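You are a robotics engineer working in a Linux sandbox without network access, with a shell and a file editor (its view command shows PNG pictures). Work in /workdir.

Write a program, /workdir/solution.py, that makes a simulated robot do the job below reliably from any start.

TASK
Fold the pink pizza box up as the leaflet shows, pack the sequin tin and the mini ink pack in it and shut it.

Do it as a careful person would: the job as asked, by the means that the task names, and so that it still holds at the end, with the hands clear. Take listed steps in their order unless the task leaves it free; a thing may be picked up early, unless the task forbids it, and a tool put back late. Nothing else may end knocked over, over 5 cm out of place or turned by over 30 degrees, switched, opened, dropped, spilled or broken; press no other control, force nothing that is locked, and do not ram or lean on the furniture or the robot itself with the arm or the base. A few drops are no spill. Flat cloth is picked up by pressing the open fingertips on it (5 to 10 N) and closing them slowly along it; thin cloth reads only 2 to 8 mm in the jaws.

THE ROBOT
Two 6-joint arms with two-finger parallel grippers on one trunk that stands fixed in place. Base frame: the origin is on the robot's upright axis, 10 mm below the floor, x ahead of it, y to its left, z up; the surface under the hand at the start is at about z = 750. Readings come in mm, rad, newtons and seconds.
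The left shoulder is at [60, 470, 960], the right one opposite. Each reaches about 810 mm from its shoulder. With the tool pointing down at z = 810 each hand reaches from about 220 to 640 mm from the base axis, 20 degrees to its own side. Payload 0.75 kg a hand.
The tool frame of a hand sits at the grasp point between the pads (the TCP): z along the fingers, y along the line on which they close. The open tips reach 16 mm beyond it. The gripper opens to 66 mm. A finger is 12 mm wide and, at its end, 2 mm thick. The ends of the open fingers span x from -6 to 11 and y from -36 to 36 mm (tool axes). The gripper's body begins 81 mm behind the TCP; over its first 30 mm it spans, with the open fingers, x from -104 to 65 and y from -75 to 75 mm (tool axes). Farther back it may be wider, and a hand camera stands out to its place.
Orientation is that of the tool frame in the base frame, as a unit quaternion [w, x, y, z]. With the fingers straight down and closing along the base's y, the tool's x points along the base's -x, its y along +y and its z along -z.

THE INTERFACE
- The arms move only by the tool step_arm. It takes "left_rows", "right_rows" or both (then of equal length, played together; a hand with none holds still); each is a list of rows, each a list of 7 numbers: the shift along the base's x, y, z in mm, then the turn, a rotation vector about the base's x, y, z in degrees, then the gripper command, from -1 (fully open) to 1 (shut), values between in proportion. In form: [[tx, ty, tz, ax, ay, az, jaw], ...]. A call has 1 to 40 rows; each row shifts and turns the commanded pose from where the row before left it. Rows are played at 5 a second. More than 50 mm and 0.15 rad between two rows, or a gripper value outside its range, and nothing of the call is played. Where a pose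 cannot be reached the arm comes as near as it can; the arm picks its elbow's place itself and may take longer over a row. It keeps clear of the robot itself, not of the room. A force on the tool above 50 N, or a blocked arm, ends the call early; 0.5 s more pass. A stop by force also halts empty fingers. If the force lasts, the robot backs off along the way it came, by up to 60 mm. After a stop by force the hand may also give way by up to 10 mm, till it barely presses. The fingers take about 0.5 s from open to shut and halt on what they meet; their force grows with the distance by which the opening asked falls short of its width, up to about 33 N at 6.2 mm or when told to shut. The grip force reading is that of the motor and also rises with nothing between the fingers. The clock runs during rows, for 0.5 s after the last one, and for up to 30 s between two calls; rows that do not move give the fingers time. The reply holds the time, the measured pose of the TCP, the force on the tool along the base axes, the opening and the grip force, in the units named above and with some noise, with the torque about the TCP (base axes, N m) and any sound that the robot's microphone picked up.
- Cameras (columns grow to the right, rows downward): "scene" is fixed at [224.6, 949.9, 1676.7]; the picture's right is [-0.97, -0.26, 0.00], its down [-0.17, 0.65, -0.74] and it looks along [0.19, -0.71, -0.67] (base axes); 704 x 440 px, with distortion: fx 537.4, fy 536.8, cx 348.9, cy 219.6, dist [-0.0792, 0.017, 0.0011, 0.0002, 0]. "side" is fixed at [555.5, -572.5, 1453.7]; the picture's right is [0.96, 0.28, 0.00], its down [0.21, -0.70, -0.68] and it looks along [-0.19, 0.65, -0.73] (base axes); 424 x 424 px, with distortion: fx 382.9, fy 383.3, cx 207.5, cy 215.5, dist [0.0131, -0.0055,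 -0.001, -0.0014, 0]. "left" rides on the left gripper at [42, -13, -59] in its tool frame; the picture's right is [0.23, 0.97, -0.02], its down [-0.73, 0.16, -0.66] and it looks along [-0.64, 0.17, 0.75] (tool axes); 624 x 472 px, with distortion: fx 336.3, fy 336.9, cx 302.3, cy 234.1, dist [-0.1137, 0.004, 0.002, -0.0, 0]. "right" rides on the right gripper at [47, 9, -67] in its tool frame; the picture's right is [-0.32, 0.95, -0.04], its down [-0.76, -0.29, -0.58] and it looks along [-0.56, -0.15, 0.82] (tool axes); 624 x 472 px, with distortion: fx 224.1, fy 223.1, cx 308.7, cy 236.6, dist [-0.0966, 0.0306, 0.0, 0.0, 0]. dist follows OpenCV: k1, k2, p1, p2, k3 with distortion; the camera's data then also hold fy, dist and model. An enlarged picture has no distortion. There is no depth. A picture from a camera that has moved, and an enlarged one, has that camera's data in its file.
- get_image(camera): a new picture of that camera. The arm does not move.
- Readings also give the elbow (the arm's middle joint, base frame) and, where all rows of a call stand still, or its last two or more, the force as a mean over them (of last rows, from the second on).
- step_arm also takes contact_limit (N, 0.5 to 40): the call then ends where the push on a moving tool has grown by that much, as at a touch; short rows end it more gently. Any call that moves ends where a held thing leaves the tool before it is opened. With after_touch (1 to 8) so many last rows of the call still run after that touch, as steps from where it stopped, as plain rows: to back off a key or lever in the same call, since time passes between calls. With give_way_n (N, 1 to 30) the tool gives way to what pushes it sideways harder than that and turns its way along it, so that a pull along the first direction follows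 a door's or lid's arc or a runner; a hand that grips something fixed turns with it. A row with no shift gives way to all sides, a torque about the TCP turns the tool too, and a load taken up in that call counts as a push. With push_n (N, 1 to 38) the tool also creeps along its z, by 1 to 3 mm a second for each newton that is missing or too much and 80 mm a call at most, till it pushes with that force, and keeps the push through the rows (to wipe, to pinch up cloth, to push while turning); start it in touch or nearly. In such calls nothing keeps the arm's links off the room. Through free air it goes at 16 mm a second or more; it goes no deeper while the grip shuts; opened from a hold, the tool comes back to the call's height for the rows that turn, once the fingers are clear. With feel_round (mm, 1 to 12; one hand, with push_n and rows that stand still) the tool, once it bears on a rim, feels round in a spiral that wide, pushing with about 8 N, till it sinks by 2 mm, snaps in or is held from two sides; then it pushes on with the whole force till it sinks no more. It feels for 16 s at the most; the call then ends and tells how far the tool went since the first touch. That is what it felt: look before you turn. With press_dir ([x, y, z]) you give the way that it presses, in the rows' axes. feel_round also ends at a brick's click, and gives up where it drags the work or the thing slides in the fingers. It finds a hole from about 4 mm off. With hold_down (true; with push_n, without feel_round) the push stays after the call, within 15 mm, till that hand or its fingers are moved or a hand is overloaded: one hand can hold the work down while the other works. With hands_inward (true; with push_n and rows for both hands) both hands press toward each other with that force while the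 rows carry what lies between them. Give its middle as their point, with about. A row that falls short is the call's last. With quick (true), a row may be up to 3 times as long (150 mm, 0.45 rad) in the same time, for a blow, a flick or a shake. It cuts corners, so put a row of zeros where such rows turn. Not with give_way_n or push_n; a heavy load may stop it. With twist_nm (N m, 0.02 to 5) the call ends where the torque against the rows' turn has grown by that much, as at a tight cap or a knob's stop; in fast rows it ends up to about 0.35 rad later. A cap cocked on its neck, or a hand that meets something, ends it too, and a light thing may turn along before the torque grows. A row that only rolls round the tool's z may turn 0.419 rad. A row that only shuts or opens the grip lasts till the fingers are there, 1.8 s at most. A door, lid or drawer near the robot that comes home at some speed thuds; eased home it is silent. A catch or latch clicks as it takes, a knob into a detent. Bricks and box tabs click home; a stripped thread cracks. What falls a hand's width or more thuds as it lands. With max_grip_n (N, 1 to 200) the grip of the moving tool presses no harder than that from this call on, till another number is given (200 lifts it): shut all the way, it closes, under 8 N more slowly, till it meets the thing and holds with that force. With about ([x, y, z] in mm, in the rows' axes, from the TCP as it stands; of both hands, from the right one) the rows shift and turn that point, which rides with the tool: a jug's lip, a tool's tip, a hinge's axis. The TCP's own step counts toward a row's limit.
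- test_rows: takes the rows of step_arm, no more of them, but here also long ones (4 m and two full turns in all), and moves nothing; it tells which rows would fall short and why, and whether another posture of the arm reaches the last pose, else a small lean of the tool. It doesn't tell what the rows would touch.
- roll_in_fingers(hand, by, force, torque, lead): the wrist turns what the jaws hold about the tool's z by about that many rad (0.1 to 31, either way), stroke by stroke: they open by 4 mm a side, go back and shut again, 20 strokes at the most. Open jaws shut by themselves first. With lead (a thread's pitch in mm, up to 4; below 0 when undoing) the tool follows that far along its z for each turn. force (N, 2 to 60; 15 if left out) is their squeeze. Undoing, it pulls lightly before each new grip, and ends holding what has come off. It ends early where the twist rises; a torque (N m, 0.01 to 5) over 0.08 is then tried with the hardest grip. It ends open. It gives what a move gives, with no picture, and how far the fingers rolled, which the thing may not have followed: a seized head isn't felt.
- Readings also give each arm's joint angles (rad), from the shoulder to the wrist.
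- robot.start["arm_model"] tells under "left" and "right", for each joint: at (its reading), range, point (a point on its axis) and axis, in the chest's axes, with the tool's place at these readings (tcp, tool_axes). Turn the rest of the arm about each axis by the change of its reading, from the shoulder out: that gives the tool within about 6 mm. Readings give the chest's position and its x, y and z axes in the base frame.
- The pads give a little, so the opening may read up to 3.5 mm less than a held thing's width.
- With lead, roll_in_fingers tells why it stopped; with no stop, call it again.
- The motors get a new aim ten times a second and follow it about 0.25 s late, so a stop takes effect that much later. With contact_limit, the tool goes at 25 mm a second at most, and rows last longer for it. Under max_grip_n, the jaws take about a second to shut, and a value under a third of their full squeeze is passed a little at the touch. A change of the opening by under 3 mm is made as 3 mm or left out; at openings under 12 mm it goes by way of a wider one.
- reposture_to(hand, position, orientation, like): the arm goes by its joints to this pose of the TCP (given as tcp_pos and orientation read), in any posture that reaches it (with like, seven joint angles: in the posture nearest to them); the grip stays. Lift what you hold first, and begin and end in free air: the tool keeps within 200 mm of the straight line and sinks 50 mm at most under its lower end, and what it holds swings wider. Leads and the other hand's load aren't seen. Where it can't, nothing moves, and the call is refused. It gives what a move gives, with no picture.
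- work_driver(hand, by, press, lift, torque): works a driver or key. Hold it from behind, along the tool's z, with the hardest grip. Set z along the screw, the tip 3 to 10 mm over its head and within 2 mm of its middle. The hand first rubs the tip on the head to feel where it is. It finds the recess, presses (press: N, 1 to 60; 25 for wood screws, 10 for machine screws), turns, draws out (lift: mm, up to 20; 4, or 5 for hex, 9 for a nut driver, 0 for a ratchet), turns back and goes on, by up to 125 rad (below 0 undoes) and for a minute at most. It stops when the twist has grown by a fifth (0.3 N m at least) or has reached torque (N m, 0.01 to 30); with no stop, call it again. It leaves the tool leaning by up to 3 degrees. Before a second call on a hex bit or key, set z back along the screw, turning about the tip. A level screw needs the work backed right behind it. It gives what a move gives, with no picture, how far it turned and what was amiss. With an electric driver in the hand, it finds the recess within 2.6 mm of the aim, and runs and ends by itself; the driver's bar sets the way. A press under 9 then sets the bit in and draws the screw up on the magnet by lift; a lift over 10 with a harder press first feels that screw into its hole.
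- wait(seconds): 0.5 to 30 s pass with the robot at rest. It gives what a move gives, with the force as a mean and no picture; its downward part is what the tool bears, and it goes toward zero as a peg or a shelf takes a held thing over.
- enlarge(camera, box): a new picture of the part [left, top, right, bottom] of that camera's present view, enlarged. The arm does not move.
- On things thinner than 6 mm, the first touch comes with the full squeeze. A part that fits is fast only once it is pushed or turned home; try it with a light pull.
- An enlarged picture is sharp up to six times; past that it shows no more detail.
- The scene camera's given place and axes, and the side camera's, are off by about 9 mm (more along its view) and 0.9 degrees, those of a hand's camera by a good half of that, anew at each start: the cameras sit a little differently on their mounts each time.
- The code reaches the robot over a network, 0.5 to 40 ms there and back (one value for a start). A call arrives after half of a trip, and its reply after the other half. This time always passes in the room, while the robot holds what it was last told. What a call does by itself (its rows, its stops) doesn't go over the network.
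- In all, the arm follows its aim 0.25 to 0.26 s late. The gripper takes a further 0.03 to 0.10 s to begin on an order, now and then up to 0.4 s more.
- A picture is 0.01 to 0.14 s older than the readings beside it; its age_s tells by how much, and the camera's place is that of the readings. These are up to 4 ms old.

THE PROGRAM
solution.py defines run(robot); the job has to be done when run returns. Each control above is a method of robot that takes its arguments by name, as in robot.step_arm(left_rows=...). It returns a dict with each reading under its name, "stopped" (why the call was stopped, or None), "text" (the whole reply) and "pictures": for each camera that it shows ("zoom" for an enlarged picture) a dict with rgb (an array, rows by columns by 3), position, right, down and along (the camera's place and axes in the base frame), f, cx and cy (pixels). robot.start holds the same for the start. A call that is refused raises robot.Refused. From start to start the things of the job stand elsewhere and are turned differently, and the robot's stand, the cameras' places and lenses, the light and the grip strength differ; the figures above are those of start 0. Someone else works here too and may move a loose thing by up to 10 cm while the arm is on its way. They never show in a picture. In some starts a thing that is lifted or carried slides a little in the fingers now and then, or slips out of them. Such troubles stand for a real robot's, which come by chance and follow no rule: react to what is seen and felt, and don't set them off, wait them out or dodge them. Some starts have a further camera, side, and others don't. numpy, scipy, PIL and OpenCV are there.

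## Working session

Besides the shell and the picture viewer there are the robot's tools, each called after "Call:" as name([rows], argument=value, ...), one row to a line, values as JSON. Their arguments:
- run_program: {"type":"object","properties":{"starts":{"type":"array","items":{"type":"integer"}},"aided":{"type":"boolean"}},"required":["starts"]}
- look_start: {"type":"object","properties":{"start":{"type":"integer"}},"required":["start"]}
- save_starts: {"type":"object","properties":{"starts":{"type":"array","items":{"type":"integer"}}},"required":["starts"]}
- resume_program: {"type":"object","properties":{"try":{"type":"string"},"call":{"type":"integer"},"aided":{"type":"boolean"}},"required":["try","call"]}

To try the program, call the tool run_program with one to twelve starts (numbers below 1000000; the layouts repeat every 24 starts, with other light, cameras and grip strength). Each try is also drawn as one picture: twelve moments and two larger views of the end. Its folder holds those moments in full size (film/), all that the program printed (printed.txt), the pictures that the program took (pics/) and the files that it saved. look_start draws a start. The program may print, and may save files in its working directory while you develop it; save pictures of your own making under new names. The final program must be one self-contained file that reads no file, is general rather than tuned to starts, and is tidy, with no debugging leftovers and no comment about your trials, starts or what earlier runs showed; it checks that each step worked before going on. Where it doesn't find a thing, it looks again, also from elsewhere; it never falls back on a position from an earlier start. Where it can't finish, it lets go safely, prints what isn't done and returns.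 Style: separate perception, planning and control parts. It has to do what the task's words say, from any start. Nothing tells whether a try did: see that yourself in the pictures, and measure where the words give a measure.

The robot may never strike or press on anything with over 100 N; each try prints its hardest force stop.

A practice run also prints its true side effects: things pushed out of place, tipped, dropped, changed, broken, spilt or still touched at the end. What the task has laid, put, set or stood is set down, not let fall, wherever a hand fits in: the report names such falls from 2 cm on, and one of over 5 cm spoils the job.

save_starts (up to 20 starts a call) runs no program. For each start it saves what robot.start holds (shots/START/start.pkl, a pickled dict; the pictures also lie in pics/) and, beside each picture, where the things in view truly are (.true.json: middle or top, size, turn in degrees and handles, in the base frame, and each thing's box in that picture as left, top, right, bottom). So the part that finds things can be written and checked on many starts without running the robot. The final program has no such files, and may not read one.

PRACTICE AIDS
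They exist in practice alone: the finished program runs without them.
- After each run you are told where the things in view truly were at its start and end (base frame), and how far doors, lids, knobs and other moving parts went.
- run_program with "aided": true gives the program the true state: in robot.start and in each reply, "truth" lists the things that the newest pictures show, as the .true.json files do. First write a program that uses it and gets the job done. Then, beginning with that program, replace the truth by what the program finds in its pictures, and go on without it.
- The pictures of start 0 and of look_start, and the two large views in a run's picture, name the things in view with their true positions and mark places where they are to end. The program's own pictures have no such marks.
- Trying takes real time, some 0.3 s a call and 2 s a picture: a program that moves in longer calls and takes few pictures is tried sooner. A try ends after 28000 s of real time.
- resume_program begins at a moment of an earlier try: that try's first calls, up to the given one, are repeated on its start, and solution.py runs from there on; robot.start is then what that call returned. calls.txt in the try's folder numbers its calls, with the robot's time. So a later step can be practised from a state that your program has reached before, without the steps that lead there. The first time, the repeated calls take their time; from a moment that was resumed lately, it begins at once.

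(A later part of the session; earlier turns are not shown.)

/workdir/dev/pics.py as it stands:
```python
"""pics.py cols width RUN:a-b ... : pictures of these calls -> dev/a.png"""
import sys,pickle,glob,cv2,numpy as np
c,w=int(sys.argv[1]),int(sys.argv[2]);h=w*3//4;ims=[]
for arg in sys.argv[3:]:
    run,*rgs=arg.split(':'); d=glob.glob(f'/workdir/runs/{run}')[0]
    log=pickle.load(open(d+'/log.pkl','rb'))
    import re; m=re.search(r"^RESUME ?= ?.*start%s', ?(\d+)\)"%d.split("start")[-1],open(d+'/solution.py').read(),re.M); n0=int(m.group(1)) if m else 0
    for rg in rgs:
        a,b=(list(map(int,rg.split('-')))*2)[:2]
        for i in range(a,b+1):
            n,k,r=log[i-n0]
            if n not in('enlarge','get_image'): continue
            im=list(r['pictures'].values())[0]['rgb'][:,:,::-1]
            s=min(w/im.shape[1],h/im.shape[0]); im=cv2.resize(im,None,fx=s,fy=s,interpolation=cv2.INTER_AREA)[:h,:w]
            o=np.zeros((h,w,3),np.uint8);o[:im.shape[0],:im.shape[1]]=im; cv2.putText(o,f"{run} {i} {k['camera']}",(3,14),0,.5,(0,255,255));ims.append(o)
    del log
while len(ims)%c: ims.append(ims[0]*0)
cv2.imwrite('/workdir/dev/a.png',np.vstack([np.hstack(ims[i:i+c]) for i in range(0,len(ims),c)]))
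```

```bash
cd /workdir; cat src/d_planning.py
```

```text
from b_perception import *
from c_control import *
# ======================================================================================
# Planning: the hands' ways, from the box as it was last seen
# ======================================================================================

TOP = CARD / 2
GRIP_DEPTH, ARM_GIVE = 11, 7
LEAST_FOR_FORK = 14
PRYING_STANCE = -2.4, -1
AJAR = np.linspace(57, 76, 8)
SLOTS = {TIN: 29, INK_PACK: -35}
SETTING_LEANS = 0, 10, 16, 22, 28, 33
SURVEY = {LEFT: [(-150, 35, -150, 330), (180, 0, 0, 220), (-90, 0, 0, 180), (-90, 20, 180, 110),
                 (-90, 25, -90, 130), (-90, 20, 0, 110), (0, 0, 0, 170), (90, 0, 0, 130), (90, 25, 90, 170)],
          RIGHT: [(150, 35, 150, 330), (170, 15, -120, 220), (90, 20, 180, 130), (90, 30, -90, 140),
                  (90, 15, 0, 130), (60, 0, 0, 220), (-10, 15, -120, 180), (45, 22, -135, 200), (115, 27, -75, 220)]}
SURVEY_AIMS = [(380, 170), (380, 300), (380, 20)]
BOX_SEARCH = [(-95, 12, -80, 270), (-150, 30, -150, 330), (0, 0, 0, 260)]
ITEM_SEARCH = [(-40, 15, -120, 160, 150), (120, 8, -140, 170, 150), (150, 35, 150, 330, 600), (30, 0, 0, 280, 600)]
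PARKED = {LEFT: shift(330, 480, 1020) @ attitude(-45), RIGHT: shift(330, -260, 990) @ attitude(90, 15, -105)}


def viewpoint(arm, seat, target, turned, height):
    """A pose of this attitude, `height` over the target, from which the hand's camera sees it."""
    camera = turned @ seat
    place = target - camera[:3, 3] + camera[:3, 2] * (height + camera[2, 3]) / camera[2, 2]
    place[:2] = np.clip(place[:2], (290, -430), (450, 600))
    outward = (place - SHOULDER[arm.hand]) * [1, 1, 0]
    place += unit(outward) * max(0, 330 - np.linalg.norm(outward))
    for _ in range(50):
        q = arm.solve(shift(*place) @ turned)
        if q is not None and q[2] > 0.7:
            break
        place -= 10 * unit(outward)
    return shift(*place) @ turned


class Springback:
    """A crease keeps a share of its bend beyond the first few degrees. The share is learnt from the folds made."""

    ELASTIC = 10

    def __init__(self):
        self.share = 0.64

    def rest(self, peak):
        return self.share * (peak - self.ELASTIC)

    def peak(self, rest):
        return self.ELASTIC + rest / self.share

    def learn(self, peak, rest):
        if 0.45 * peak < rest < 0.9 * peak:
            self.share += 0.7 * (rest / (peak - self.ELASTIC) - self.share)


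class Straddle:
    """Poses of a hand whose jaws close across a crease, one finger inside it and one outside."""

    def __init__(self, box, name, flip, along=0):
        outline = apply(PANELS[name].unhinge, PANELS[name].corners)
        self.length, self.flip, self.ground = outline[:, 0].max(), flip, box['z']
        self.hinge = box.hinge(name) @ shift(y=outline[outline[:, 0] > self.length - 1, 1].mean() + along)

    def at(self, x, z, tilt=0, beside=0, skew=0):
        """The point `beside` the hand's middle (outward) is at x, z.

        The wrist tilts inward by `tilt` and leans along the crease by `skew`.
        """
        return (self.hinge @ shift(x, 0, z) @ turn(Y, -tilt) @ shift(x=-beside)
                @ turn(X, skew) @ attitude(-90 * self.flip))


def plan_prying(hand, angle, start_tilt, foot, push=24, squeeze=4.8, inward=2, tilt=42):
    """One fingertip holds the card down, `foot` beyond a flap's crease; the other lifts the flap by its edge."""
    held = hand.length * cos(angle) - foot
    gap = held + 4

    def way(x, z, tilt, width, jaw=None, push=0, **pace):
        return Way(hand.at(x, z, tilt, -width / 2), jaw, push, -hand.flip * width / 2, **pace)

    touch, press = ([way(foot, TOP, start_tilt, gap, push=force, speed=3) for force in forces]
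                    for forces in ((0, 7, 7), (push, push)))
    pinch = [way(foot - inward, TOP, start_tilt, held, held - squeeze, push)] * 4
    lift = [way(foot - inward, TOP + 3 * sin(t), t, held, push=push - max(0, t - 15) / 6)
            for t in (*np.arange(start_tilt, 0.1, 0.3), 0.5, 1.4, 3, *np.linspace(5, tilt, 16))]
    leave = [way(foot - 2, 6, tilt, held), way(foot - 3, 8, tilt, held, gap + 6),
             way(foot - 3, 10, 0.6 * tilt, gap, spin=4), way(foot - 3, 14, 0.45 * tilt, gap, speed=4)]
    return [way(foot, 7, start_tilt, gap, gap)], touch, press + pinch, lift, leave, [way(foot, 50, 0, gap, speed=12)]


class Fork:
    """The jaws close on the two faces of a half-raised flap, which turns it in line with the fingers."""

    def __init__(self, hand, angle, lean):
        self.hand = hand
        height = hand.at(hand.length * cos(angle), hand.length * sin(angle))[2, 3] - hand.ground
        self.depth = depth = min(24, (height - 1) / cos(lean))
        touch = depth * np.tan(np.radians(90 + lean - angle)) + CARD
        gap = min(OPEN, touch + 24)
        self.ready = [Way(self.holding(angle, lean, gap, 8) @ shift(z=-depth - 8), gap)]
        self.ways = [Way(self.holding(angle, lean, gap, 8), speed=6)]
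        for width in np.arange(gap - 3.3, 12, -3.3):
            slack = max(0, width - touch)
            turned = 90 + lean - np.degrees(np.arctan2(width - slack - CARD, depth))
            self.ways += [Way(self.holding(turned, lean, width, 8 * slack / (gap - touch)), width, speed=8)]
        self.ways += [Way(self.holding(90 + lean, lean), SHUT, speed=8)] * 3

    def holding(self, angle, tilt, width=0, out=0):
        edge = self.hand.length * np.array([cos(angle), sin(angle)]) + (out, 0)
        return self.hand.at(*edge, tilt, width / 2) @ shift(z=self.depth)


def plan_wall_fold(hand, angle, lean, peak, rest):
    fork = Fork(hand, angle, lean)
    bend = [Way(shift(z=1) @ fork.holding(a, a - 90)) for a in np.linspace(90 + lean, peak, 14)]
    back = [Way(shift(z=1) @ fork.holding(a, a - 90)) for a in np.linspace(peak, rest, 11)]
    return fork.ready, fork.ways + bend, back + plan_leaving(back[-1].T, fork.depth)


def plan_raising(box, flip, peak=65, lean=-35, end_lean=-38):
    """Takes the front flap by its end and draws the front wall up by it."""
    fork = Fork(Straddle(box, 'inner wall', flip), box['inner wall'], lean)
    held = inv(box.but({'inner wall': 90 + lean}).placed['inner wall']) @ fork.ways[-1].T

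    def way(front, slope):
        bent = box.but({'front wall': front, 'inner wall': slope - front})
        return Way(bent.placed['inner wall'] @ held, speed=5)

    lift = [way(peak * t, 90 + lean + (end_lean - lean) * t * t) for t in np.linspace(0, 1, 12)]
    back = [way(peak * (1 - 0.45 * t), 90 + end_lean + (lean - end_lean) * t) for t in np.linspace(0, 1, 6)]
    return fork.ready, fork.ways + lift, back + plan_leaving(back[-1].T, fork.depth)


def on_edge(box, name, point, depth, skew=0, flip=1):
    """The hand on the two faces of a panel, `depth` past a point (flat x, y) of its edge.

    Without skew the fingers point at the panel's crease; skew turns them in the panel's plane.
    """
    flat = shift(*point) @ pose(PANELS[name].hinge[:3, :3]) @ turn(Z, skew)
    return box.placed[name] @ flat @ turn(Y, 90) @ attitude(90 * flip) @ shift(z=depth)


def plan_taking(T, depth, gap=26, grip=SHUT):
    return [Way(T @ shift(z=-depth - 12), gap)], [Way(T, speed=10)] + [Way(T, grip)] * 4


def plan_leaving(T, depth, gap=26):
    return [Way(T, gap)] * 3 + [Way(T @ shift(z=-depth - 15), speed=12)]


def slide_between(box, goal, steps=8):
    """The motions that take the box, step by step, to its goal."""
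    start, end = (apply(b.frame, 50 * Y) for b in (box, goal))
    return np.array([shift(*start + t * (end - start)) @ turn(Z, t * wrap(goal['yaw'] - box['yaw'])) @ shift(*-start)
                     for t in np.linspace(0, 1, steps)])


def plan_carry(box, goal, side, skew, flip, lift=5):
    """Takes the box by a side wall to its goal."""
    start = on_edge(box, side + ' side', (SIDES[side] * (HALF_WIDTH + WALL), 20), 26, skew, flip)
    path = slide_between(box, goal) @ start
    ready, take = plan_taking(start, 26)
    carry = [Way(shift(z=lift) @ T, speed=12, spin=4) for T in path]
    return ready, take + carry + [Way(path[-1], speed=6)] + plan_leaving(path[-1], 26)


def plan_drag(box, goal, y, turned, push=14):
    """Slides the flat card to its goal under two fingertips."""
    ready, press = plan_pressing(box, 0, y, turned, OPEN, push)
    path = slide_between(box, goal) @ press[0].T
    path[1:, :3, 3] += ARM_GIVE * unit(difference(path[0], path[-1])[0])
    return ready, press + [Way(T, push=push, speed=8, spin=3) for T in path] + [Way(shift(z=30) @ path[-1], speed=10)]


def plans_to_shove(box, goal, push=8):
    """Pushes the flat card ahead of two fingertips that slide on the table, if one of its edges faces the right way."""
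    slide = slide_between(box, goal.but({'yaw': box['yaw']}))
    heading = unit(box.frame[:3, :3].T @ slide[-1, :3, 3])
    for outward, reach, half_length in ((X, 133, 65), (-X, 133, 65), (-Y, 171, 40), (Y, 283, 26)):
        if -heading @ outward > cos(18):
            behind = 50 * Y + heading * (reach - 50 * outward[1]) / (heading @ outward)
            spot = np.where(outward == 0, np.clip(behind, -half_length, half_length), (reach + 6) * outward)
            for lean, yaw in product((0, 15, 30, -15), bearing(outward) + np.array([0, 180])):
                start, end = (box.frame @ shift(*point) @ attitude(yaw, lean, bearing(heading))
                              for point in (spot + 10 * outward, spot + 3 * heading))
                yield [Way(shift(z=9) @ start, OPEN)], [Way(start, speed=3), *[Way(start, push=push)] * 2,
                                                        *(Way(T, push=push, speed=6) for T in slide @ end),
                                                        Way(shift(z=30) @ slide[-1] @ end, speed=10)]


def plans_to_move(box, goal):
    walls = [side for side in ('right', 'left') if box[side + ' side'] > 65]
    yield from (plan_carry(box, goal, side, skew, flip) for skew, side, flip in product((0, 20, -20), walls, (1, -1)))
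    yield from (plan_drag(box, goal, y, attitude(yaw, lean, yaw))
                for y, lean, yaw in product((50, 150), (0, 20, -20), (-90, 90, 0, 180)) if len(walls) < 2)


def plan_pressing(box, x, y, turned, gap, push):
    """Two fingertips hold the flat card down."""
    T = box.frame @ shift(x, y, TOP + 6 * abs(turned[2, 0])) @ turned
    return [Way(shift(z=9) @ T, gap)], [Way(T, speed=3)] + [Way(T, push=push)] * 2


def plan_ear(box, name, peak, rest, flip):
    """Takes an ear by its faces from above and turns it about its crease."""
    side, end, _ = name.split()
    s, e = SIDES[side], 1 if end == 'back' else -1
    upright = box.but({side + ' side': max(box[side + ' side'], 84)})

    def holding(angle):
        return on_edge(upright.but({name: angle}), name, (s * 131.7, e * 98), 22, -90 * s * e, flip)

    fold = [Way(holding(a), spin=8) for a in np.linspace(box[name], peak, 19)]
    back = [Way(holding(a), spin=8) for a in np.linspace(peak, rest, 8)]
    return (*plan_taking(fold[0].T, 22), fold, back + plan_leaving(back[-1].T, 22))


def plan_rolling(box, skew):
    """One finger pushes the front flap up and rolls it over; then the jaws clamp the doubled wall.

    Halfway over, the finger holds the wall back, for a wall that is dragged inward swings the ears under the flap.
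    A flap that is well bent already no longer takes the wall upright, so the other finger then backs the wall.
    """
    hand = Straddle(box, 'front wall', -1, -25)
    bent = np.clip(box['wall top'] + box['inner wall'] - 10, 0, 120)
    behind, most_lean, aside = (25, 42, (22, 0, 0)) if bent < 50 else (3, 58, (34, 0, 18))

    def way(x, z, lean, width, **more):
        return Way(hand.at(x, z, -lean, -width / 2, skew * max(0, 1 - (lean / 45) ** 2)), width, **more)

    def on_flap(angle, wall=90, behind=behind, speed=4):
        lever = np.interp(angle, (20, 45, 90, 125, 156), (34, 37, 33.5, 34, 46))
        crease = box.but({'front wall': wall, 'wall top': 0.2 * angle}).hinge('inner wall')
        x, _, z = apply(inv(hand.hinge) @ crease @ turn(Y, -0.8 * angle), (lever, 0, -TOP))
        lean = min(np.interp(angle, (50, 90, 140), (42, 22, 0)) + 90 - wall, most_lean)
        return way(x, z, lean, min(OPEN, (behind - x * sin(wall) + z * cos(wall)) / sin(lean + wall)),
                   push=3 * max(0, sin(angle + wall - 90)), speed=speed)

    sweep = [on_flap(bent, wall, speed=6) for wall in np.linspace(box['front wall'], 89, 7)]
    ready = Way(shift(*hand.hinge[:3, :3] @ aside) @ sweep[0].T, sweep[0].jaw)
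    roll = [on_flap(max(a, bent), np.interp(a, (50, 76, 116, 140), (90, 85, 85, 90))) for a in range(20, 158, 8)]
    narrow = [on_flap(156, 90, gap) for gap in range(behind - 6, 4, -6)]
    clamp = [way(-12, 13, 0, 18), *[Way(way(-5.6, 13, 0, 6.4).T, 4.5)] * 4]
    leave = [Way(clamp[0].T, 24)] * 3 + [Way(shift(z=60) @ clamp[0].T, speed=12)]
    return [ready], sweep, roll + narrow, clamp, leave


def plan_latching(box, aside=0):
    """The edge of the shut fingertips lies across the doubled front wall and presses on it, harder and harder."""
    def over(y, z):
        return box.frame @ shift(62, y - 62.5, z) @ attitude(-70, 38, 37)

    press = [Way(over(aside, 57), push=force, speed=3) for force in (0, 10, 20, 25, 30, 35, 35, 39, 39, 43, 43, 47)]
    return [Way(over(80, 80), SHUT)], [Way(over(0, 70), speed=15)], press, [Way(over(0, 70)), Way(over(80, 85))]


def plan_steadying(box, side, y, skew, flip, angle=90.5, push=6, depth=26):
    """Holds a side wall upright, and the box down by it."""
    name = side + ' side'
    start, end = (on_edge(b, name, (SIDES[side] * (HALF_WIDTH + WALL), y), depth, skew * SIDES[side], flip)
                  for b in (box, box.but({name: angle})))
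    ready, take = plan_taking(start, depth)
    return ready, take + [Way(end, speed=3), Way(end, push=push)], plan_leaving(end, depth)


def tipped(box, angle):
    """The motion that tips the tray over its back edge."""
    edge = box.frame @ shift(y=HALF_LENGTH)
    return edge @ turn(X, -angle) @ inv(edge)


def plan_tipping(box, yaw, peak=91):
    """Takes the tray by its front wall and tips it up against the back wall, which lies on the table.

    The grip is light, for a hard one squeezes the tabs out of their slots.
    """
    start = box.frame @ shift(0, 2.4 - HALF_LENGTH, WALL - 26) @ attitude(yaw)
    tip = [Way(tipped(box, a) @ start, push=3) for a in np.linspace(0, peak, 19)]
    return (*plan_taking(start, 26, grip=3.6), tip, [Way(way.T) for way in tip[::-1]] + plan_leaving(start, 26))


def plan_pinning(box, push=16):
    """Both fingers, lying low, hold the tray down by the top of its front wall."""
    T = box.frame @ shift(0, 17 - HALF_LENGTH, WALL + 6) @ attitude(90, 55, -90)
    before = Way(shift(*box.frame[:3, :3] @ (0, -60, 18)) @ T, 50, speed=12)
    pin = [Way(shift(z=9) @ T, speed=12), Way(T, speed=3)] + [Way(T, push=push)] * 2
    return [before], pin, [Way(shift(z=5) @ T), before]


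def plan_wing(box, side, peak, rest, flip, skew=70, depth=18):
< truncated lines 293-316 >
...rn (*plan_taking(fold[0].T, depth), fold, back + plan_leaving(back[-1].T, depth))


def tray_walls(box):
    return [Block(box.frame @ turn(Z, yaw) @ shift(inner + 12, 0, WALL), (24, 170))
            for yaw, inner in ((0, 81), (90, 62), (180, 81), (270, 60))]


def lies_in(thing, box):
    x, y, z = apply(inv(box.frame), thing.top)
    return abs(x) < HALF_WIDTH - 18 and abs(y) < HALF_LENGTH - 20 and z < thing.size[2] + 8


def plan_setting_down(box, size, x, yaw, lean):
    end = box.frame @ shift(x, 4, TOP + size[2] - GRIP_DEPTH) @ attitude(yaw, lean, yaw)
    high = shift(z=WALL + 10) @ end
    return ([Way(high, size[1])], [Way(shift(z=10) @ end, speed=10), Way(end, push=1, speed=3)],
            [Way(end, min(OPEN, size[1] + 8))] * 4 + [Way(high, speed=10)])


def plan_fetching(thing, box, high, spin, rise):
    """Takes a thing, turns it by `spin` on a low way to the tray, and lifts it over the front wall."""
    start = pose((turn(Z, -spin) @ high)[:3, :3], thing.top - GRIP_DEPTH * Z)
    outside, inside = (shift(*rise * Z - before * box.frame[:3, 1]) @ high for before in (135, 22))
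    path = np.linspace(start[:3, 3], outside[:3, 3], 12)
    beside_tray = min(wall.beside(path).min() for wall in tray_walls(box)) < 28
    path[:, 2] = outside[2, 3] if beside_tray else start[2, 3] + 25
    carry = [Way(pose((turn(Z, a) @ start)[:3, :3], point), speed=15)
             for a, point in zip(np.linspace(0, spin, 12), path)]
    return ([Way(shift(z=35) @ start, min(OPEN, thing.size[1] + 15))], [Way(start, speed=6)], carry,
            [Way(outside, speed=12), Way(inside, speed=15), Way(high, speed=12)])


def plan_closing(box, flip):
    """One finger pushes the lid up and over; the other comes to stand behind the back wall.

    A lid that is bent already is pushed close to its crease till the back wall is upright.
    """
    hand = Straddle(box, 'back wall', flip)
    wall, lid = box['back wall'], box['lid']
    bent = lid > 25
    first, near = (12, 12) if bent else (np.clip((62 - WALL * sin(wall)) / sin(max(wall + lid, 5)), 52, 98), 52)

    def way(wall, lid, lever=52, lean=None, off=TOP):
        x, _, z = apply(inv(hand.hinge) @ box.but({'back wall': wall, 'lid': lid}).placed['lid'],
                        (0, HALF_LENGTH + WALL + lever, -off))
        if lean is None:
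            lean = np.degrees(np.arccos(max(cos(60), (2 - x) / 65)))
        width = np.clip((2 - x) / cos(lean), 22, OPEN) if bent else np.interp(wall, (60, 90), (30, OPEN))
        return Way(hand.at(x, z, -lean, -width / 2), width, speed=5)

    ready = way(wall, lid, first, 66, 12)
    up = [way(a, lid, lever, lean) for a, lever, lean in np.linspace((wall, first, 66), (90, near, 60), 8)]
    over = [way(90, a, lever) for a, lever in np.linspace((lid, near), (AJAR[0], 52), 13)]
    home = [way(90, a) for a in np.linspace(AJAR[-1], 90, 5)] + [Way(way(90, 94).T, push=6)] * 2
    return ([Way(ready.T @ shift(z=-80), ready.jaw)], [ready] + up + over, [way(90, a) for a in AJAR], home,
            [way(90, 86), Way(way(90, 86).T @ shift(z=-50))])


def plan_tucking(box, bend=111, lever=30):
    """The fingertips push the lid's flap in and follow it down to the front wall.

    They bend it no more than they must, for it is the flap's spring that keeps the lid shut.
    """
    def way(lid, flap, off=0):
        crease = box.but({'back wall': 90, 'lid': lid}).hinge('lid flap')
        point = apply(crease @ turn(Y, -flap), (min(lever, crease[2, 3] - box['z'] - WALL - 10), 0, -TOP - 2 - off))
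        return Way(pose((box.frame @ attitude(90, 55, -90))[:3, :3], point), 50, speed=5)

    ready = way(AJAR[0], box['lid flap'], 24)
    push = [way(AJAR[0], a) for a in (*np.linspace(box['lid flap'], bend, 10), bend)]
    down = [way(a, np.interp(a, (71, AJAR[-1]), (bend, 104))) for a in AJAR]
    return [Way(ready.T @ shift(z=-50), 50), ready], push, down, [Way(down[-1].T @ shift(z=-40), speed=12)]


# ---- The steps of each stage: a hand, and the plans that it may choose from, the most liked first. ----

def straddles(box, name):
    return sorted((Straddle(box, name, flip) for flip in (1, -1)), key=lambda hand: -hand.at(0, 0)[1, 0])


def board_step(board):
    """The fingertips keep the board from sliding. They are aimed a little above it; their push brings them down."""
    spots = [(x, y, 1) for x in np.linspace(-1, 1, 5) for y in np.linspace(-1, 1, 5)] * np.r_[board.size / 2 - 25, 7]
    poses = (shift(*apply(board.frame, spot)) @ attitude(yaw, 12, -130)
             for spot in sorted(spots, key=np.linalg.norm) for yaw in (90, 0))
    forces = 0, 5, 10, 15, 18, 18
    return RIGHT, [([Way(shift(z=9) @ T, 30)], [Way(T, push=force, speed=3) for force in forces]) for T in poses]


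def prying_step(box, name, stance=PRYING_STANCE):
    return LEFT, [plan_prying(hand, box[name], *stance) for hand in straddles(box, name)]


def wall_step(box, name, angle, peak, rest):
    leans = {max(angle - 90, min(angle - slope, -10)) for slope in (48, 44)}
    return LEFT, [plan_wall_fold(hand, angle, lean, peak, rest)
                  for lean in sorted(leans) for hand in straddles(box, name)]


def wall_peak(angle, card):
    return min(card.peak(88), 137) if angle > 36 else 100


def side_wall_steps(box, name, card):
    """What is left to do: prying the wall off the table, bending it upright, and bending it past that."""
    angle, steps = box[name], []
    if angle < LEAST_FOR_FORK:
        steps.append(prying_step(box, name))
        angle = card.rest(44)
    for _ in range(1 + (angle <= 36)):
        peak = wall_peak(angle, card)
        steps.append(wall_step(box, name, angle, peak, card.rest(peak)))
        angle = max(card.rest(peak), 45)
    return steps


def holding_step(box):
    return RIGHT, [plan_pressing(box, 25, -160, attitude(*turned), 4, 13)
                   for turned in ((-30, 44, -90), (-15, 40, -95))]


def ear_step(box, name, peak, rest):
    return LEFT, [plan_ear(box, name, peak, rest, flip) for flip in (1, -1)]


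def raising_steps(box):
    return [(LEFT, [plan_pressing(box, 0, 15, attitude(yaw, 38, 90), 4, 14) for yaw in (90, 45, 0)]),
            (RIGHT, [plan_raising(box, flip) for flip in (1, -1)])]


def rolling_steps(box):
    return [(LEFT, [plan_steadying(box, 'right', 28, 30, flip) for flip in (1, -1)]),
            (RIGHT, [plan_rolling(box, skew) for skew in (24, 30)]), (LEFT, [plan_latching(box)])]


def tipping_step(box):
    return LEFT, [plan_tipping(box, yaw) for yaw in (0, 180)]


def pinning_step(box):
    return RIGHT, [plan_pinning(box)]


def wing_step(box, side, peak, rest):
    return LEFT, [plan_wing(box, side, peak, rest, flip * SIDES[side]) for flip in (1, -1)]


def flap_step(box, peak, rest):
    return LEFT, [plan_flap(box, peak, rest, flip) for flip in (-1, 1)]


def setting_step(box, size, x, leans=SETTING_LEANS):
    return RIGHT, [plan_setting_down(box, size, x, yaw + flip, lean * cos(flip))
                   for lean in leans for yaw in (-90, -100, -110) for flip in (0, 180)]


def closing_steps(box):
    return [(RIGHT, [plan_pinning(box) + plan_tucking(box)]), (LEFT, [plan_closing(box, flip) for flip in (1, -1)])]


def displaced(plan, motion, wider=0):
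    return [[Way(motion @ way.T, way.jaw and min(OPEN, way.jaw + wider), way.push, way.at, way.speed, way.spin)
             for way in part] for part in plan]


def remoteness(places, x, y, yaw):
    return np.linalg.norm(np.c_[places[:, :2] - (x, y), 3 * wrap(places[:, 2] - yaw)], axis=1)


class Workspace:
    """Judges plans by their margin in mm: to the joints' limits, the robot's platform and what is on the table."""

    ENOUGH, AMPLE = 5, 18

    def __init__(self, arms, table):
        self.arms, self.table = arms, table
        self.things, self.packed = {}, []
        self.slippery = False

    def move_packed(self, motion):
        for item in self.packed:
            thing = self.things[item]
            self.things[item] = Block(motion @ thing.frame, thing.size, thing.rounding)

    def free(self, points, blocks=None):
        if blocks is None:
            blocks = [block for item, block in self.things.items() if item not in self.packed]
        return np.minimum.reduce([self.table.distance(points), *(block.distance(points) for block in blocks)])

    def under_board(self, box):
        return self.table.board.distance(place_points(box, EDGE_PANEL, EDGE_POINT)).min() < -2

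    def hand_margins(self, hand, plan, motions=np.eye(4)[None], blocks=None):
        ways = [way for part in plan for way in part]
        jaws = np.array(list(accumulate((way.jaw for way in ways), lambda a, b: a if b is None else b)))
        T = motions[:, None] @ np.array([shift(z=60) @ ways[0].T] + [way.T for way in ways])
        q = self.arms[hand].joints_at(T)
        stretch = np.linalg.norm(T[..., :3, 3] - HAND_LENGTH * T[..., :3, 2] - SHOULDER[hand], axis=-1).max(1)
        leeway = np.concatenate([q - JOINT_LOW, JOINT_HIGH - q, q[..., 4:5] - LEAST_WRIST_BEND], -1)
        joints = np.minimum(120 * leeway.min((1, 2)), FULL_STRETCH - stretch)
        joints[(joints < 1) | (np.abs(np.diff(q, axis=1)).max((1, 2)) > 2)] = -99
        some = np.linspace(0, len(ways) - 1, min(len(ways), 24)).astype(int)
        T, outline = T[:, some + 1], np.array([hand_outline(jaw) for jaw in jaws[some]])
        points = outline @ T[..., :3, :3].swapaxes(2, 3) + T[..., None, :3, 3]
        platform = np.minimum(np.maximum(points[..., 0] - PLATFORM_FRONT, points[..., 2] - PLATFORM_TOP),
                              np.linalg.norm((points - SHOULDER[hand])[..., :2], axis=-1) - ARM_FOOT_RADIUS)
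        on_table = np.where(points[..., 2] < self.table.z + 3, self.table.inward(points) + 5, np.inf)
        return np.minimum(joints, np.minimum.reduce([self.free(points, blocks), platform, on_table]).min((1, 2)))

    def box_margins(self, box, motions):
        """The card is to be clear of other things, with its base and lid well on the table.

        Once the tray is made, the lid has to be free to rise past the robot's platform.
        """
        def moved(points):
            return points @ motions[:, :3, :3].swapaxes(1, 2) + motions[:, None, :3, 3]

        points = moved(place_points(box, EDGE_PANEL[::5], EDGE_POINT[::5]))
        borne = self.table.inward(moved(apply(box.frame, [(0, 0, 0), (0, 180, 0)]))) - (45, 15)
        overhead = points[..., 0] - PLATFORM_FRONT + (8 if box['front wall'] > 80 else np.inf)
        return np.minimum(np.minimum(self.free(points), overhead).min(1), borne.min(1))

    def choose(self, hand, plans, blocks=None):
        """The first plan with enough margin, else the one with most; and that margin."""
        best = None, -np.inf
        for plan in plans:
            margin = self.hand_margins(hand, plan, blocks=blocks)[0]
            best = max(best, (plan, margin), key=lambda choice: choice[1])
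            if margin > self.ENOUGH:
                break
        return best

    def margins(self, box, steps, motions, floor=-25):
        margins = np.minimum(self.box_margins(box, motions), self.AMPLE)
        for hand, plans in steps:
            left = margins > floor
            best = np.max([self.hand_margins(hand, plan, motions[left]) for plan in plans], 0)
            margins[left] = np.minimum(margins[left], best)
        return margins

    def rate_places(self, box, steps):
        """Places (x, y, yaw) for the box with their margins for these steps, and their merits given the way there.

        Flat card turns under the fingertips only a little, and only on a long way.
        """
        flat = max(box['left side'], box['right side']) < 65
        yaws = wrap(box['yaw'] + np.array([0, -10, 10])) if flat else range(-36, 37, 8)
        places = np.array([(x, y, yaw) for x in range(290, 500, 12) for y in range(20, 400, 20) for yaw in yaws])
        way = remoteness(places, box['x'], box['y'], box['yaw'] * flat)
        turning = np.abs(wrap(places[:, 2] - box['yaw']))
        cost = 0.06 * way + 1.5 * turning if flat else 0.01 * way
        places, cost = (values[way > 10 * turning * flat] for values in (places, cost))
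        motions = np.array([shift(x, y, box['z']) @ turn(Z, yaw) for x, y, yaw in places]) @ inv(box.frame)
        margins = np.concatenate([self.margins(box, steps, some) for some in np.array_split(motions, 8)])
        return places, margins, margins - cost

    def plan_room(self, box, steps, enough):
        """A better place for the box to do these steps at and a plan to move it there, or None if it may stay."""
        now = self.margins(box, steps, np.eye(4)[None])[0]
        if now > enough:
            return None
        places, margins, merits = self.rate_places(box, steps)
        order = np.argsort(remoteness(places, *places[merits.argmax()]) - 8 * np.maximum(merits, -30))
        worth = (margins > now + 4) & (remoteness(places, box['x'], box['y'], box['yaw']) > 7)
        shove = self.slippery and max(box['left side'], box['right side']) < LEAST_FOR_FORK
        for plans, place in product([plans_to_shove, plans_to_move][not shove:], places[order[worth[order]][:200]]):
            goal = box.but(zip(('x', 'y', 'yaw'), place))
            on_way = self.box_margins(box, slide_between(box, goal))
            if on_way.min() > min(0, on_way[0], on_way[-1]) - 10:
                plan, margin = self.choose(LEFT, plans(box, goal))
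                if margin > 0:
                    return goal, plan
        return None

    def rate_packing(self, item, box):
        """The best plans to fetch an item and to set it down, after their margin. A high way in is preferred."""
        thing, others = self.things[item], [block for other, block in self.things.items() if other is not item]
        best = -13, None, None
        for (rise, cost), setting in product(((14, 0), (7, 3), (0, 7)), setting_step(box, thing.size, SLOTS[item])[1]):
            high = setting[0][0].T
            limit = min(self.hand_margins(RIGHT, setting, blocks=others + tray_walls(box))[0], self.ENOUGH)
            least_spin = wrap(bearing(high[:3, 1]) - 90 - thing.yaw, 180)
            spins = least_spin + np.arange(-360, 361, 15 if thing.rounding else 180)
            if limit - cost > best[0]:
                plans = (plan_fetching(thing, box, high, spin, rise) for spin in sorted(spins, key=abs))
                fetching, margin = self.choose(RIGHT, plans, others)
                best = max(best, (min(margin, limit) - cost, fetching, setting), key=lambda choice: choice[0])
        self.last = best[0], best[1] and best[1][3][0].T[2, 3] - best[1][3][-1].T[2, 3]
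        return best

    def can_pack(self, box):
        return all(self.rate_packing(item, box)[0] > -8 for item in self.things if item not in self.packed)

    def plan_packing(self, item, box):
        best = self.rate_packing(item, box)
        if best[1] is None:
            raise Trouble(f'the {item.name} is out of reach')
        return best[1:]
```

```bash
cd /workdir/dev; cat calls.py | head -30; python3 calls.py 070_start107 left FW,WT,IW,BW 660-702; python3 pics.py 3 520 070_start107:680-699
```

```text
"""calls.py RUN hand names a-b c-d: per call readings"""
import sys,pickle,glob,numpy as np
run,hand,names=sys.argv[1:4]
log=pickle.load(open(glob.glob(f'/workdir/runs/{run}/log.pkl')[0],'rb'))
ab=lambda n:''.join(w[0] for w in n.replace('pink pizza box ','').split()).upper()
for rg in sys.argv[4:]:
    a,b=map(int,rg.split('-'))
    for i in range(a,b+1):
        n,k,r=log[i]
        if hand+'_force' not in r: continue
        T={ab(t['name']):t for t in r.get('truth',[])}
        rows=k.get(hand+'_rows')
        print(i,n[:4],rows and (len(rows),round(33*(1-rows[-1][6]),1)),'w',r[hand+'_grip_width'],r[hand+'_grip_force'],'p',r[hand+'_tcp_pos'],'F',np.round(r[hand+'_force']),[T[x]['now'] for x in names.split(',') if x in T],T.get('PPB',{}).get('centre'),T.get('PPB',{}).get('yaw'),T.get('PPB',{}).get('tilt'))
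    print()
660 step (3, 0.0) w 0.0 18.6 p [455.3, 86.0, 807.2] F [ 8. -5. 13.] [90.5, 55.4, 124.1, -0.0] [377.0, 124.0, 735.0] 13.0 0
661 step (3, 0.0) w 0.0 17.8 p [455.1, 86.4, 806.3] F [ 4. -3. 23.] [90.4, 69.9, 110.2, -0.0] [376.0, 123.0, 735.0] 13.0 0
662 step (2, 0.0) w 0.0 17.8 p [454.9, 86.8, 805.3] F [-7.  2. 29.] [90.5, 80.2, 100.2, -0.0] [376.0, 123.0, 735.0] 13.0 0
663 step (2, 0.0) w 0.0 18.2 p [454.6, 87.0, 804.1] F [ 16. -10.  40.] [90.4, 92.1, 88.4, 0.0] [376.0, 123.0, 734.0] 13.0 0
664 step (8, 0.0) w 0.0 18.0 p [442.9, 164.8, 834.9] F [13. -6. -5.] [89.7, 94.5, 86.0, 0.0] [376.0, 124.0, 734.0] 13.0 0
665 step None w 0.0 18.3 p [442.6, 165.3, 834.9] F [13. -6. -4.] [89.5, 93.0, 86.2, 0.0] [376.0, 124.0, 734.0] 13.0 0
666 step None w 0.0 18.4 p [442.6, 165.3, 834.9] F [14. -6. -5.] [89.5, 93.0, 86.2, 0.0] [376.0, 124.0, 734.0] 13.0 0
667 step None w 0.0 17.9 p [442.4, 165.2, 835.0] F [13. -6. -4.] [89.5, 93.0, 86.2, 0.0] [376.0, 124.0, 734.0] 13.0 0
668 step (10, 66.0) w 65.9 0.1 p [342.7, 308.1, 1045.2] F [ 8. -6.  1.] [93.0, 86.2, 0.0] [376.0, 124.0, 734.0] 13.0 0
669 step (2, 66.0) w 65.9 0.0 p [342.6, 309.1, 1045.7] F [10. -5.  2.] [93.0, 86.2, 0.0] [376.0, 124.0, 734.0] 13.0 0
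673 step (19, 26.0) w 25.9 0.1 p [392.1, 66.4, 830.0] F [-8. 10.  2.] [89.5, 93.0, 86.2, 0.0] [376.0, 124.0, 734.0] 13.0 0
674 step (2, 26.0) w 25.9 0.0 p [392.2, 66.0, 829.9] F [-8. 10.  2.] [89.5, 93.0, 86.2, 0.0] [376.0, 124.0, 734.0] 13.0 0
677 step (5, 26.0) w 25.9 0.1 p [392.2, 65.4, 814.6] F [ 0. -1.  4.] [89.5, 93.0, 86.2, 0.0] [376.0, 124.0, 734.0] 13.0 0
678 step (27, 3.6) w 5.9 12.4 p [364.2, 231.6, 867.1] F [-6.  1. 11.] [90.5, 57.1, 122.5, 86.0] [361.0, 191.0, 799.0] 12.0 86
679 wait None w 6.3 13.2 p [364.3, 231.8, 867.0] F [-5.  2. 11.] [90.5, 57.7, 122.0, 86.0] [361.0, 191.0, 799.0] 12.0 86
680 step (26, 26.0) w 25.5 0.0 p [393.1, 65.0, 820.0] F [ 2. -1. -6.] [84.3, 50.6, 71.2, 36.1] [377.0, 116.0, 734.0] 13.0 0
681 step (1, 26.0) w 25.5 0.1 p [393.3, 64.8, 829.6] F [ 1.  0. -5.] [84.3, 50.6, 71.2, 36.1] [377.0, 116.0, 734.0] 13.0 0
682 step (19, 66.0) w 65.5 0.1 p [341.2, 306.1, 1047.6] F [ 1. -2. -7.] [50.6, 71.2, 36.1] [377.0, 116.0, 734.0] 13.0 0
683 step (2, 66.0) w 65.5 0.1 p [341.3, 306.3, 1047.7] F [ 1. -1. -6.] [50.6, 71.2, 36.1] [377.0, 116.0, 734.0] 13.0 0
687 step None w 65.5 0.0 p [341.3, 306.4, 1047.8] F [ 2. -1. -5.] [84.3, 50.6, 71.2, 36.1] [377.0, 116.0, 734.0] 13.0 0
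688 step None w 65.5 0.0 p [341.3, 306.4, 1047.8] F [ 1. -1. -6.] [84.3, 50.6, 71.2, 36.1] [377.0, 116.0, 734.0] 13.0 0
691 step None w 65.5 0.0 p [341.3, 306.4, 1047.8] F [ 1. -2. -6.] [84.3, 50.6, 71.2, 36.1] [377.0, 116.0, 734.0] 13.0 0
692 step None w 65.5 0.1 p [341.3, 306.4, 1047.8] F [ 1. -2. -5.] [89.1, 94.2, 70.7, 35.6] [378.0, 113.0, 752.0] 13.0 16
693 step (40, 30.0) w 30.3 0.1 p [442.1, 336.8, 929.1] F [-1. -1.  3.] [89.2, 97.4, 66.4, 35.6] [378.0, 114.0, 755.0] 13.0 19
694 step (8, 30.0) w 30.3 0.1 p [454.1, 341.6, 911.9] F [0. 0. 4.] [89.2, 98.0, 65.6, 35.6] [378.0, 114.0, 756.0] 13.0 20
695 step (2, 30.0) w 30.3 0.0 p [454.2, 341.6, 911.8] F [-0.  0.  4.] [89.2, 98.1, 65.5, 35.6] [378.0, 114.0, 756.0] 13.0 20
698 step (6, 30.0) w 30.3 0.0 p [465.8, 338.4, 856.8] F [-1.  1.  4.] [89.2, 98.2, 65.3, 35.6] [378.0, 114.0, 758.0] 13.0 21
699 step (29, 0.0) w 0.0 17.9 p [394.4, 296.8, 846.5] F [ 2. -1.  5.] [89.1, 78.7, 90.5, 40.3] [387.0, 70.0, 799.0] 10.0 85
700 wait None w 0.0 17.8 p [394.4, 297.1, 846.4] F [ 1. -2.  5.] [89.1, 78.3, 91.0, 40.4] [387.0, 70.0, 799.0] 10.0 85
701 step (30, 34.0) w 34.0 0.0 p [414.3, 303.5, 888.1] F [ 9. -2. -5.] [89.1, 78.1, 91.2, 40.6] [387.0, 70.0, 799.0] 10.0 85
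702 step None w 34.0 0.1 p [414.0, 303.7, 888.4] F [10. -2. -4.] [84.7, 55.2, 70.8, 45.5] [387.0, 72.0, 799.0] 10.0 85
```

View /workdir/dev/a.png

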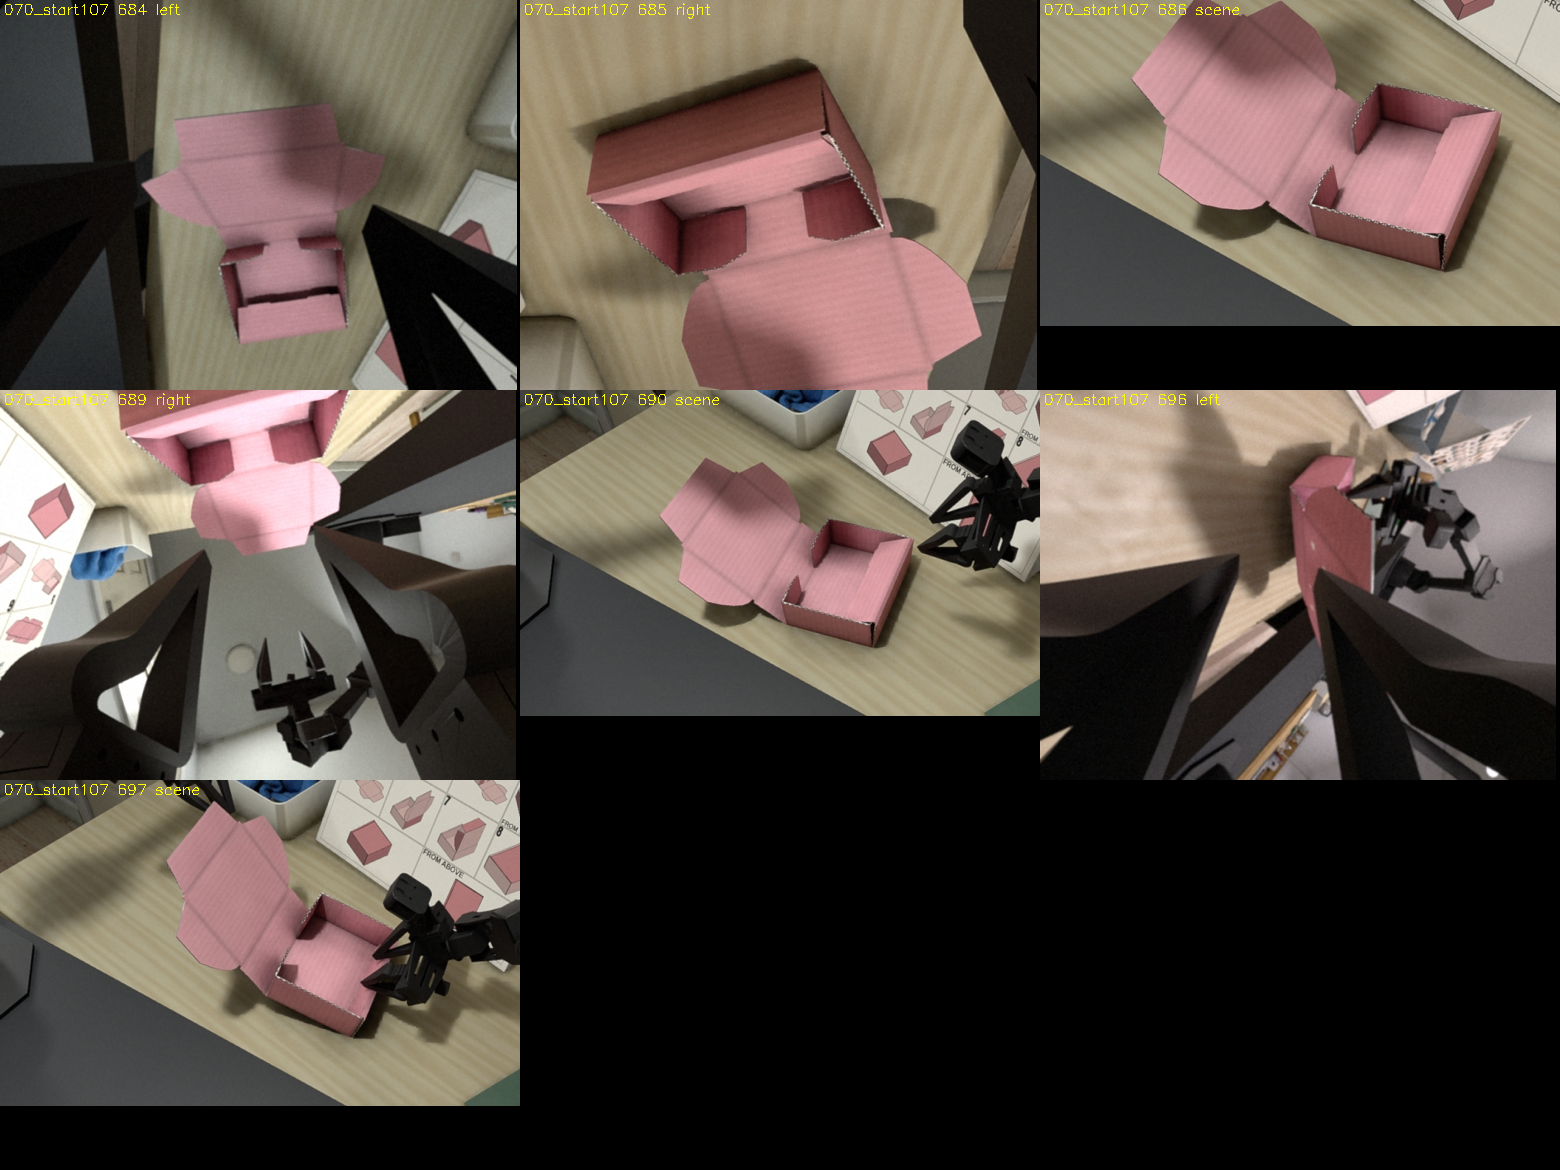

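```bash
cd /workdir; grep -h -A1 "crease back wall" runs/0{64,69,70}_*/dev.txt | grep -v '^--' | cut -c1-150
```

```text
419 crease back wall e 4 3 0 F10 w6.0/8 B 341 225 -6 t91 WT68 IW112 BW90 LBE90 RS89 RBE90
LOOKFAIL the box could not be made out
397 crease back wall e 4 0 -0 F10 w6.1/11 B 383 207 13 t90 BW90
404  look q0.71 2s B 391 137 13 WT88 BW38 | err  
393 crease back wall e 1 0 1 F13 w6.0/16 B 367 223 19 t88 BW88
400  look q0.69 2s B 391 158 19 WT84 IW95 BW37 | err  
352 crease back wall e 3 1 0 F10 w6.1/13 B 337 214 15 t88 BW88
358  look q0.71 1s B 351 148 16 WT83 IW96 BW36 | err  
378 crease back wall e 3 2 0 F9 w6.0/13 B 369 207 12 t88 WT85 IW95 BW88 RBE90
385  look q0.72 2s B 380 139 12 WT82 BW37 | err  
452 crease back wall e 2 -1 2 F12 w6.2/14 B 358 211 11 t88 BW88
459  look q0.70 2s B 371 144 11 WT82 IW97 BW37 | err  
381 crease back wall e 3 0 3 F15 w6.2/17 B 367 213 12 t86 BW86
388  look q0.69 2s B 381 142 12 WT83 IW96 BW36 | err  
471 crease back wall e -1 -2 3 F15 w7.0/15 B 328 220 11 t82 BW82 RBE89
478  look q0.69 2s B 347 149 12 WT80 IW99 BW34 | err  
395 crease back wall e 1 2 2 F14 w6.4/13 B 338 211 3 t86 WT81 IW100 BW86
402  look q0.72 2s B 340 140 4 WT76 IW104 BW36 | err  
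390 crease back wall e 1 -2 3 F14 w6.4/16 B 344 224 -6 t85 BW85 LBE89 RBE89
397  look q0.74 2s B 338 154 -5 WT86 BW35 LBE86 | err  
457 crease back wall e 3 4 2 F14 w5.9/20 B 348 259 -6 t88 BW88
464  look q0.72 2s B 342 186 -6 BW36 | err  
408 crease back wall e 1 1 0 F9 w5.9/12 B 376 211 11 t88 BW88
415  look q0.68 2s B 386 140 12 WT86 BW36 | err  
422 crease back wall e 4 2 1 F10 w5.9/12 B 345 229 12 t90 BW90
429  look q0.63 2s B 354 162 12 WT87 BW38 | err  
403 crease back wall e 2 -0 -1 F7 w6.0/11 B 360 204 5 t89 WT91 IW90 BW88
410  look q0.69 2s B 367 137 7 WT87 BW37 | err  
447 crease back wall e -1 -1 2 F15 w6.4/13 B 359 228 -5 t86 BW86 LBE89 RBE89
454  look q0.77 2s B 354 156 -4 WT83 IW96 BW35 LBE86 | err  
327 crease back wall e 1 1 -1 F11 w5.9/12 B 366 204 3 t88 BW88
333  look q0.71 1s B 367 135 4 WT92 IW88 BW37 | err  
363 crease back wall e 1 1 -1 F11 w5.9/14 B 379 201 13 t89 BW89
369  look q0.73 1s B 390 131 13 WT84 BW36 | err  
379 crease back wall e -1 -0 2 F14 w6.2/14 B 365 211 12 t87 BW87
386  look q0.66 2s B 381 142 13 WT80 IW99 BW37 | err  
412 crease back wall e 5 -0 1 F7 w6.1/11 B 357 219 20 t89 BW88
419  look q0.64 2s B 376 156 20 WT86 BW37 | err  
469 crease back wall e 2 0 2 F14 w6.8/11 B 347 223 11 t84 BW84
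476  look q0.67 2s B 361 150 12 WT83 IW96 BW35 | err  
452 crease back wall e 1 -1 1 F11 w6.8/11 B 339 216 2 t84 BW84
459  look q0.72 2s B 345 144 3 WT85 BW35 | err  
405 crease back wall e 1 -0 3 F13 w6.3/14 B 344 234 -4 t86 BW86
412  look q0.73 2s B 340 164 -4 WT82 IW97 BW36 | err  
679 crease back wall e 2 -1 2 F12 w6.3/13 B 361 191 12 t86 WT58 IW122 BW86 L5 RBE89
686  look q0.62 2s B 377 116 13 FW84 WT51 IW71 BW36 RS88 RBE86 | err FW+6 WT+39 IW+19 L-5 BAD
504 crease back wall e -2 0 -0 F11 w6.1/15 B 379 186 -3 t88 BW88 RBE90
511  look q0.73 2s B 372 117 -3 WT83 IW96 BW37 | err  
418 crease back wall e 1 -1 3 F14 w6.7/13 B 382 210 12 t86 BW86
425  look q0.72 2s B 397 141 12 BW36 | err  
421 crease back wall e 1 2 4 F20 w6.5/14 B 354 237 -4 t85 BW85
428  look q0.74 2s B 350 161 -3 WT81 IW98 BW35 | err  
432 crease back wall e 3 -2 2 F13 w6.4/17 B 354 220 11 t86 BW86
439  look q0.70 2s B 369 153 12 WT86 BW37 | err  
395 crease back wall e 1 1 3 F13 w6.5/14 B 376 195 -4 t86 BW86
401  look q0.73 1s B 372 126 -4 WT82 IW97 BW36 | err  
432 crease back wall e 0 1 1 F11 w6.8/14 B 324 204 14 t84 WT83 IW97 BW84 RBE89
449  look q0.53 5s B 340 133 14 t5 BW21 L-3 | err BW-7 LBE-5 RBE-7 
456 crease back wall e 3 -1 -1 F9 w5.9/9 B 322 206 15 t91 BW90 L0
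468  look q0.61 3s B 338 132 15 t3 WT80 BW19 L-3 | err BW-6 
475 crease back wall e 2 -2 -1 F11 w5.9/10 B 319 201 15 t89 IW100 BW89 L-0
492  look q0.50 5s B 335 130 15 t7 BW23 L-3 | err BW-10 LBE-6 RBE-8 
511 crease back wall e 2 -0 -1 F11 w5.9/10 B 342 203 -5 t89 BW89 L-0
518  look q0.74 2s B 336 135 -4 WT77 BW36 | err  
356 crease back wall e 1 3 0 F10 w5.9/13 B 346 205 4 t89 WT86 IW94 BW89
363  look q0.70 2s B 350 137 5 WT83 BW37 | err  
402 crease back wall e 3 2 1 F11 w6.1/12 B 377 194 4 t88 BW88
409  look q0.65 2s B 380 120 4 WT84 IW95 BW36 | err  
```

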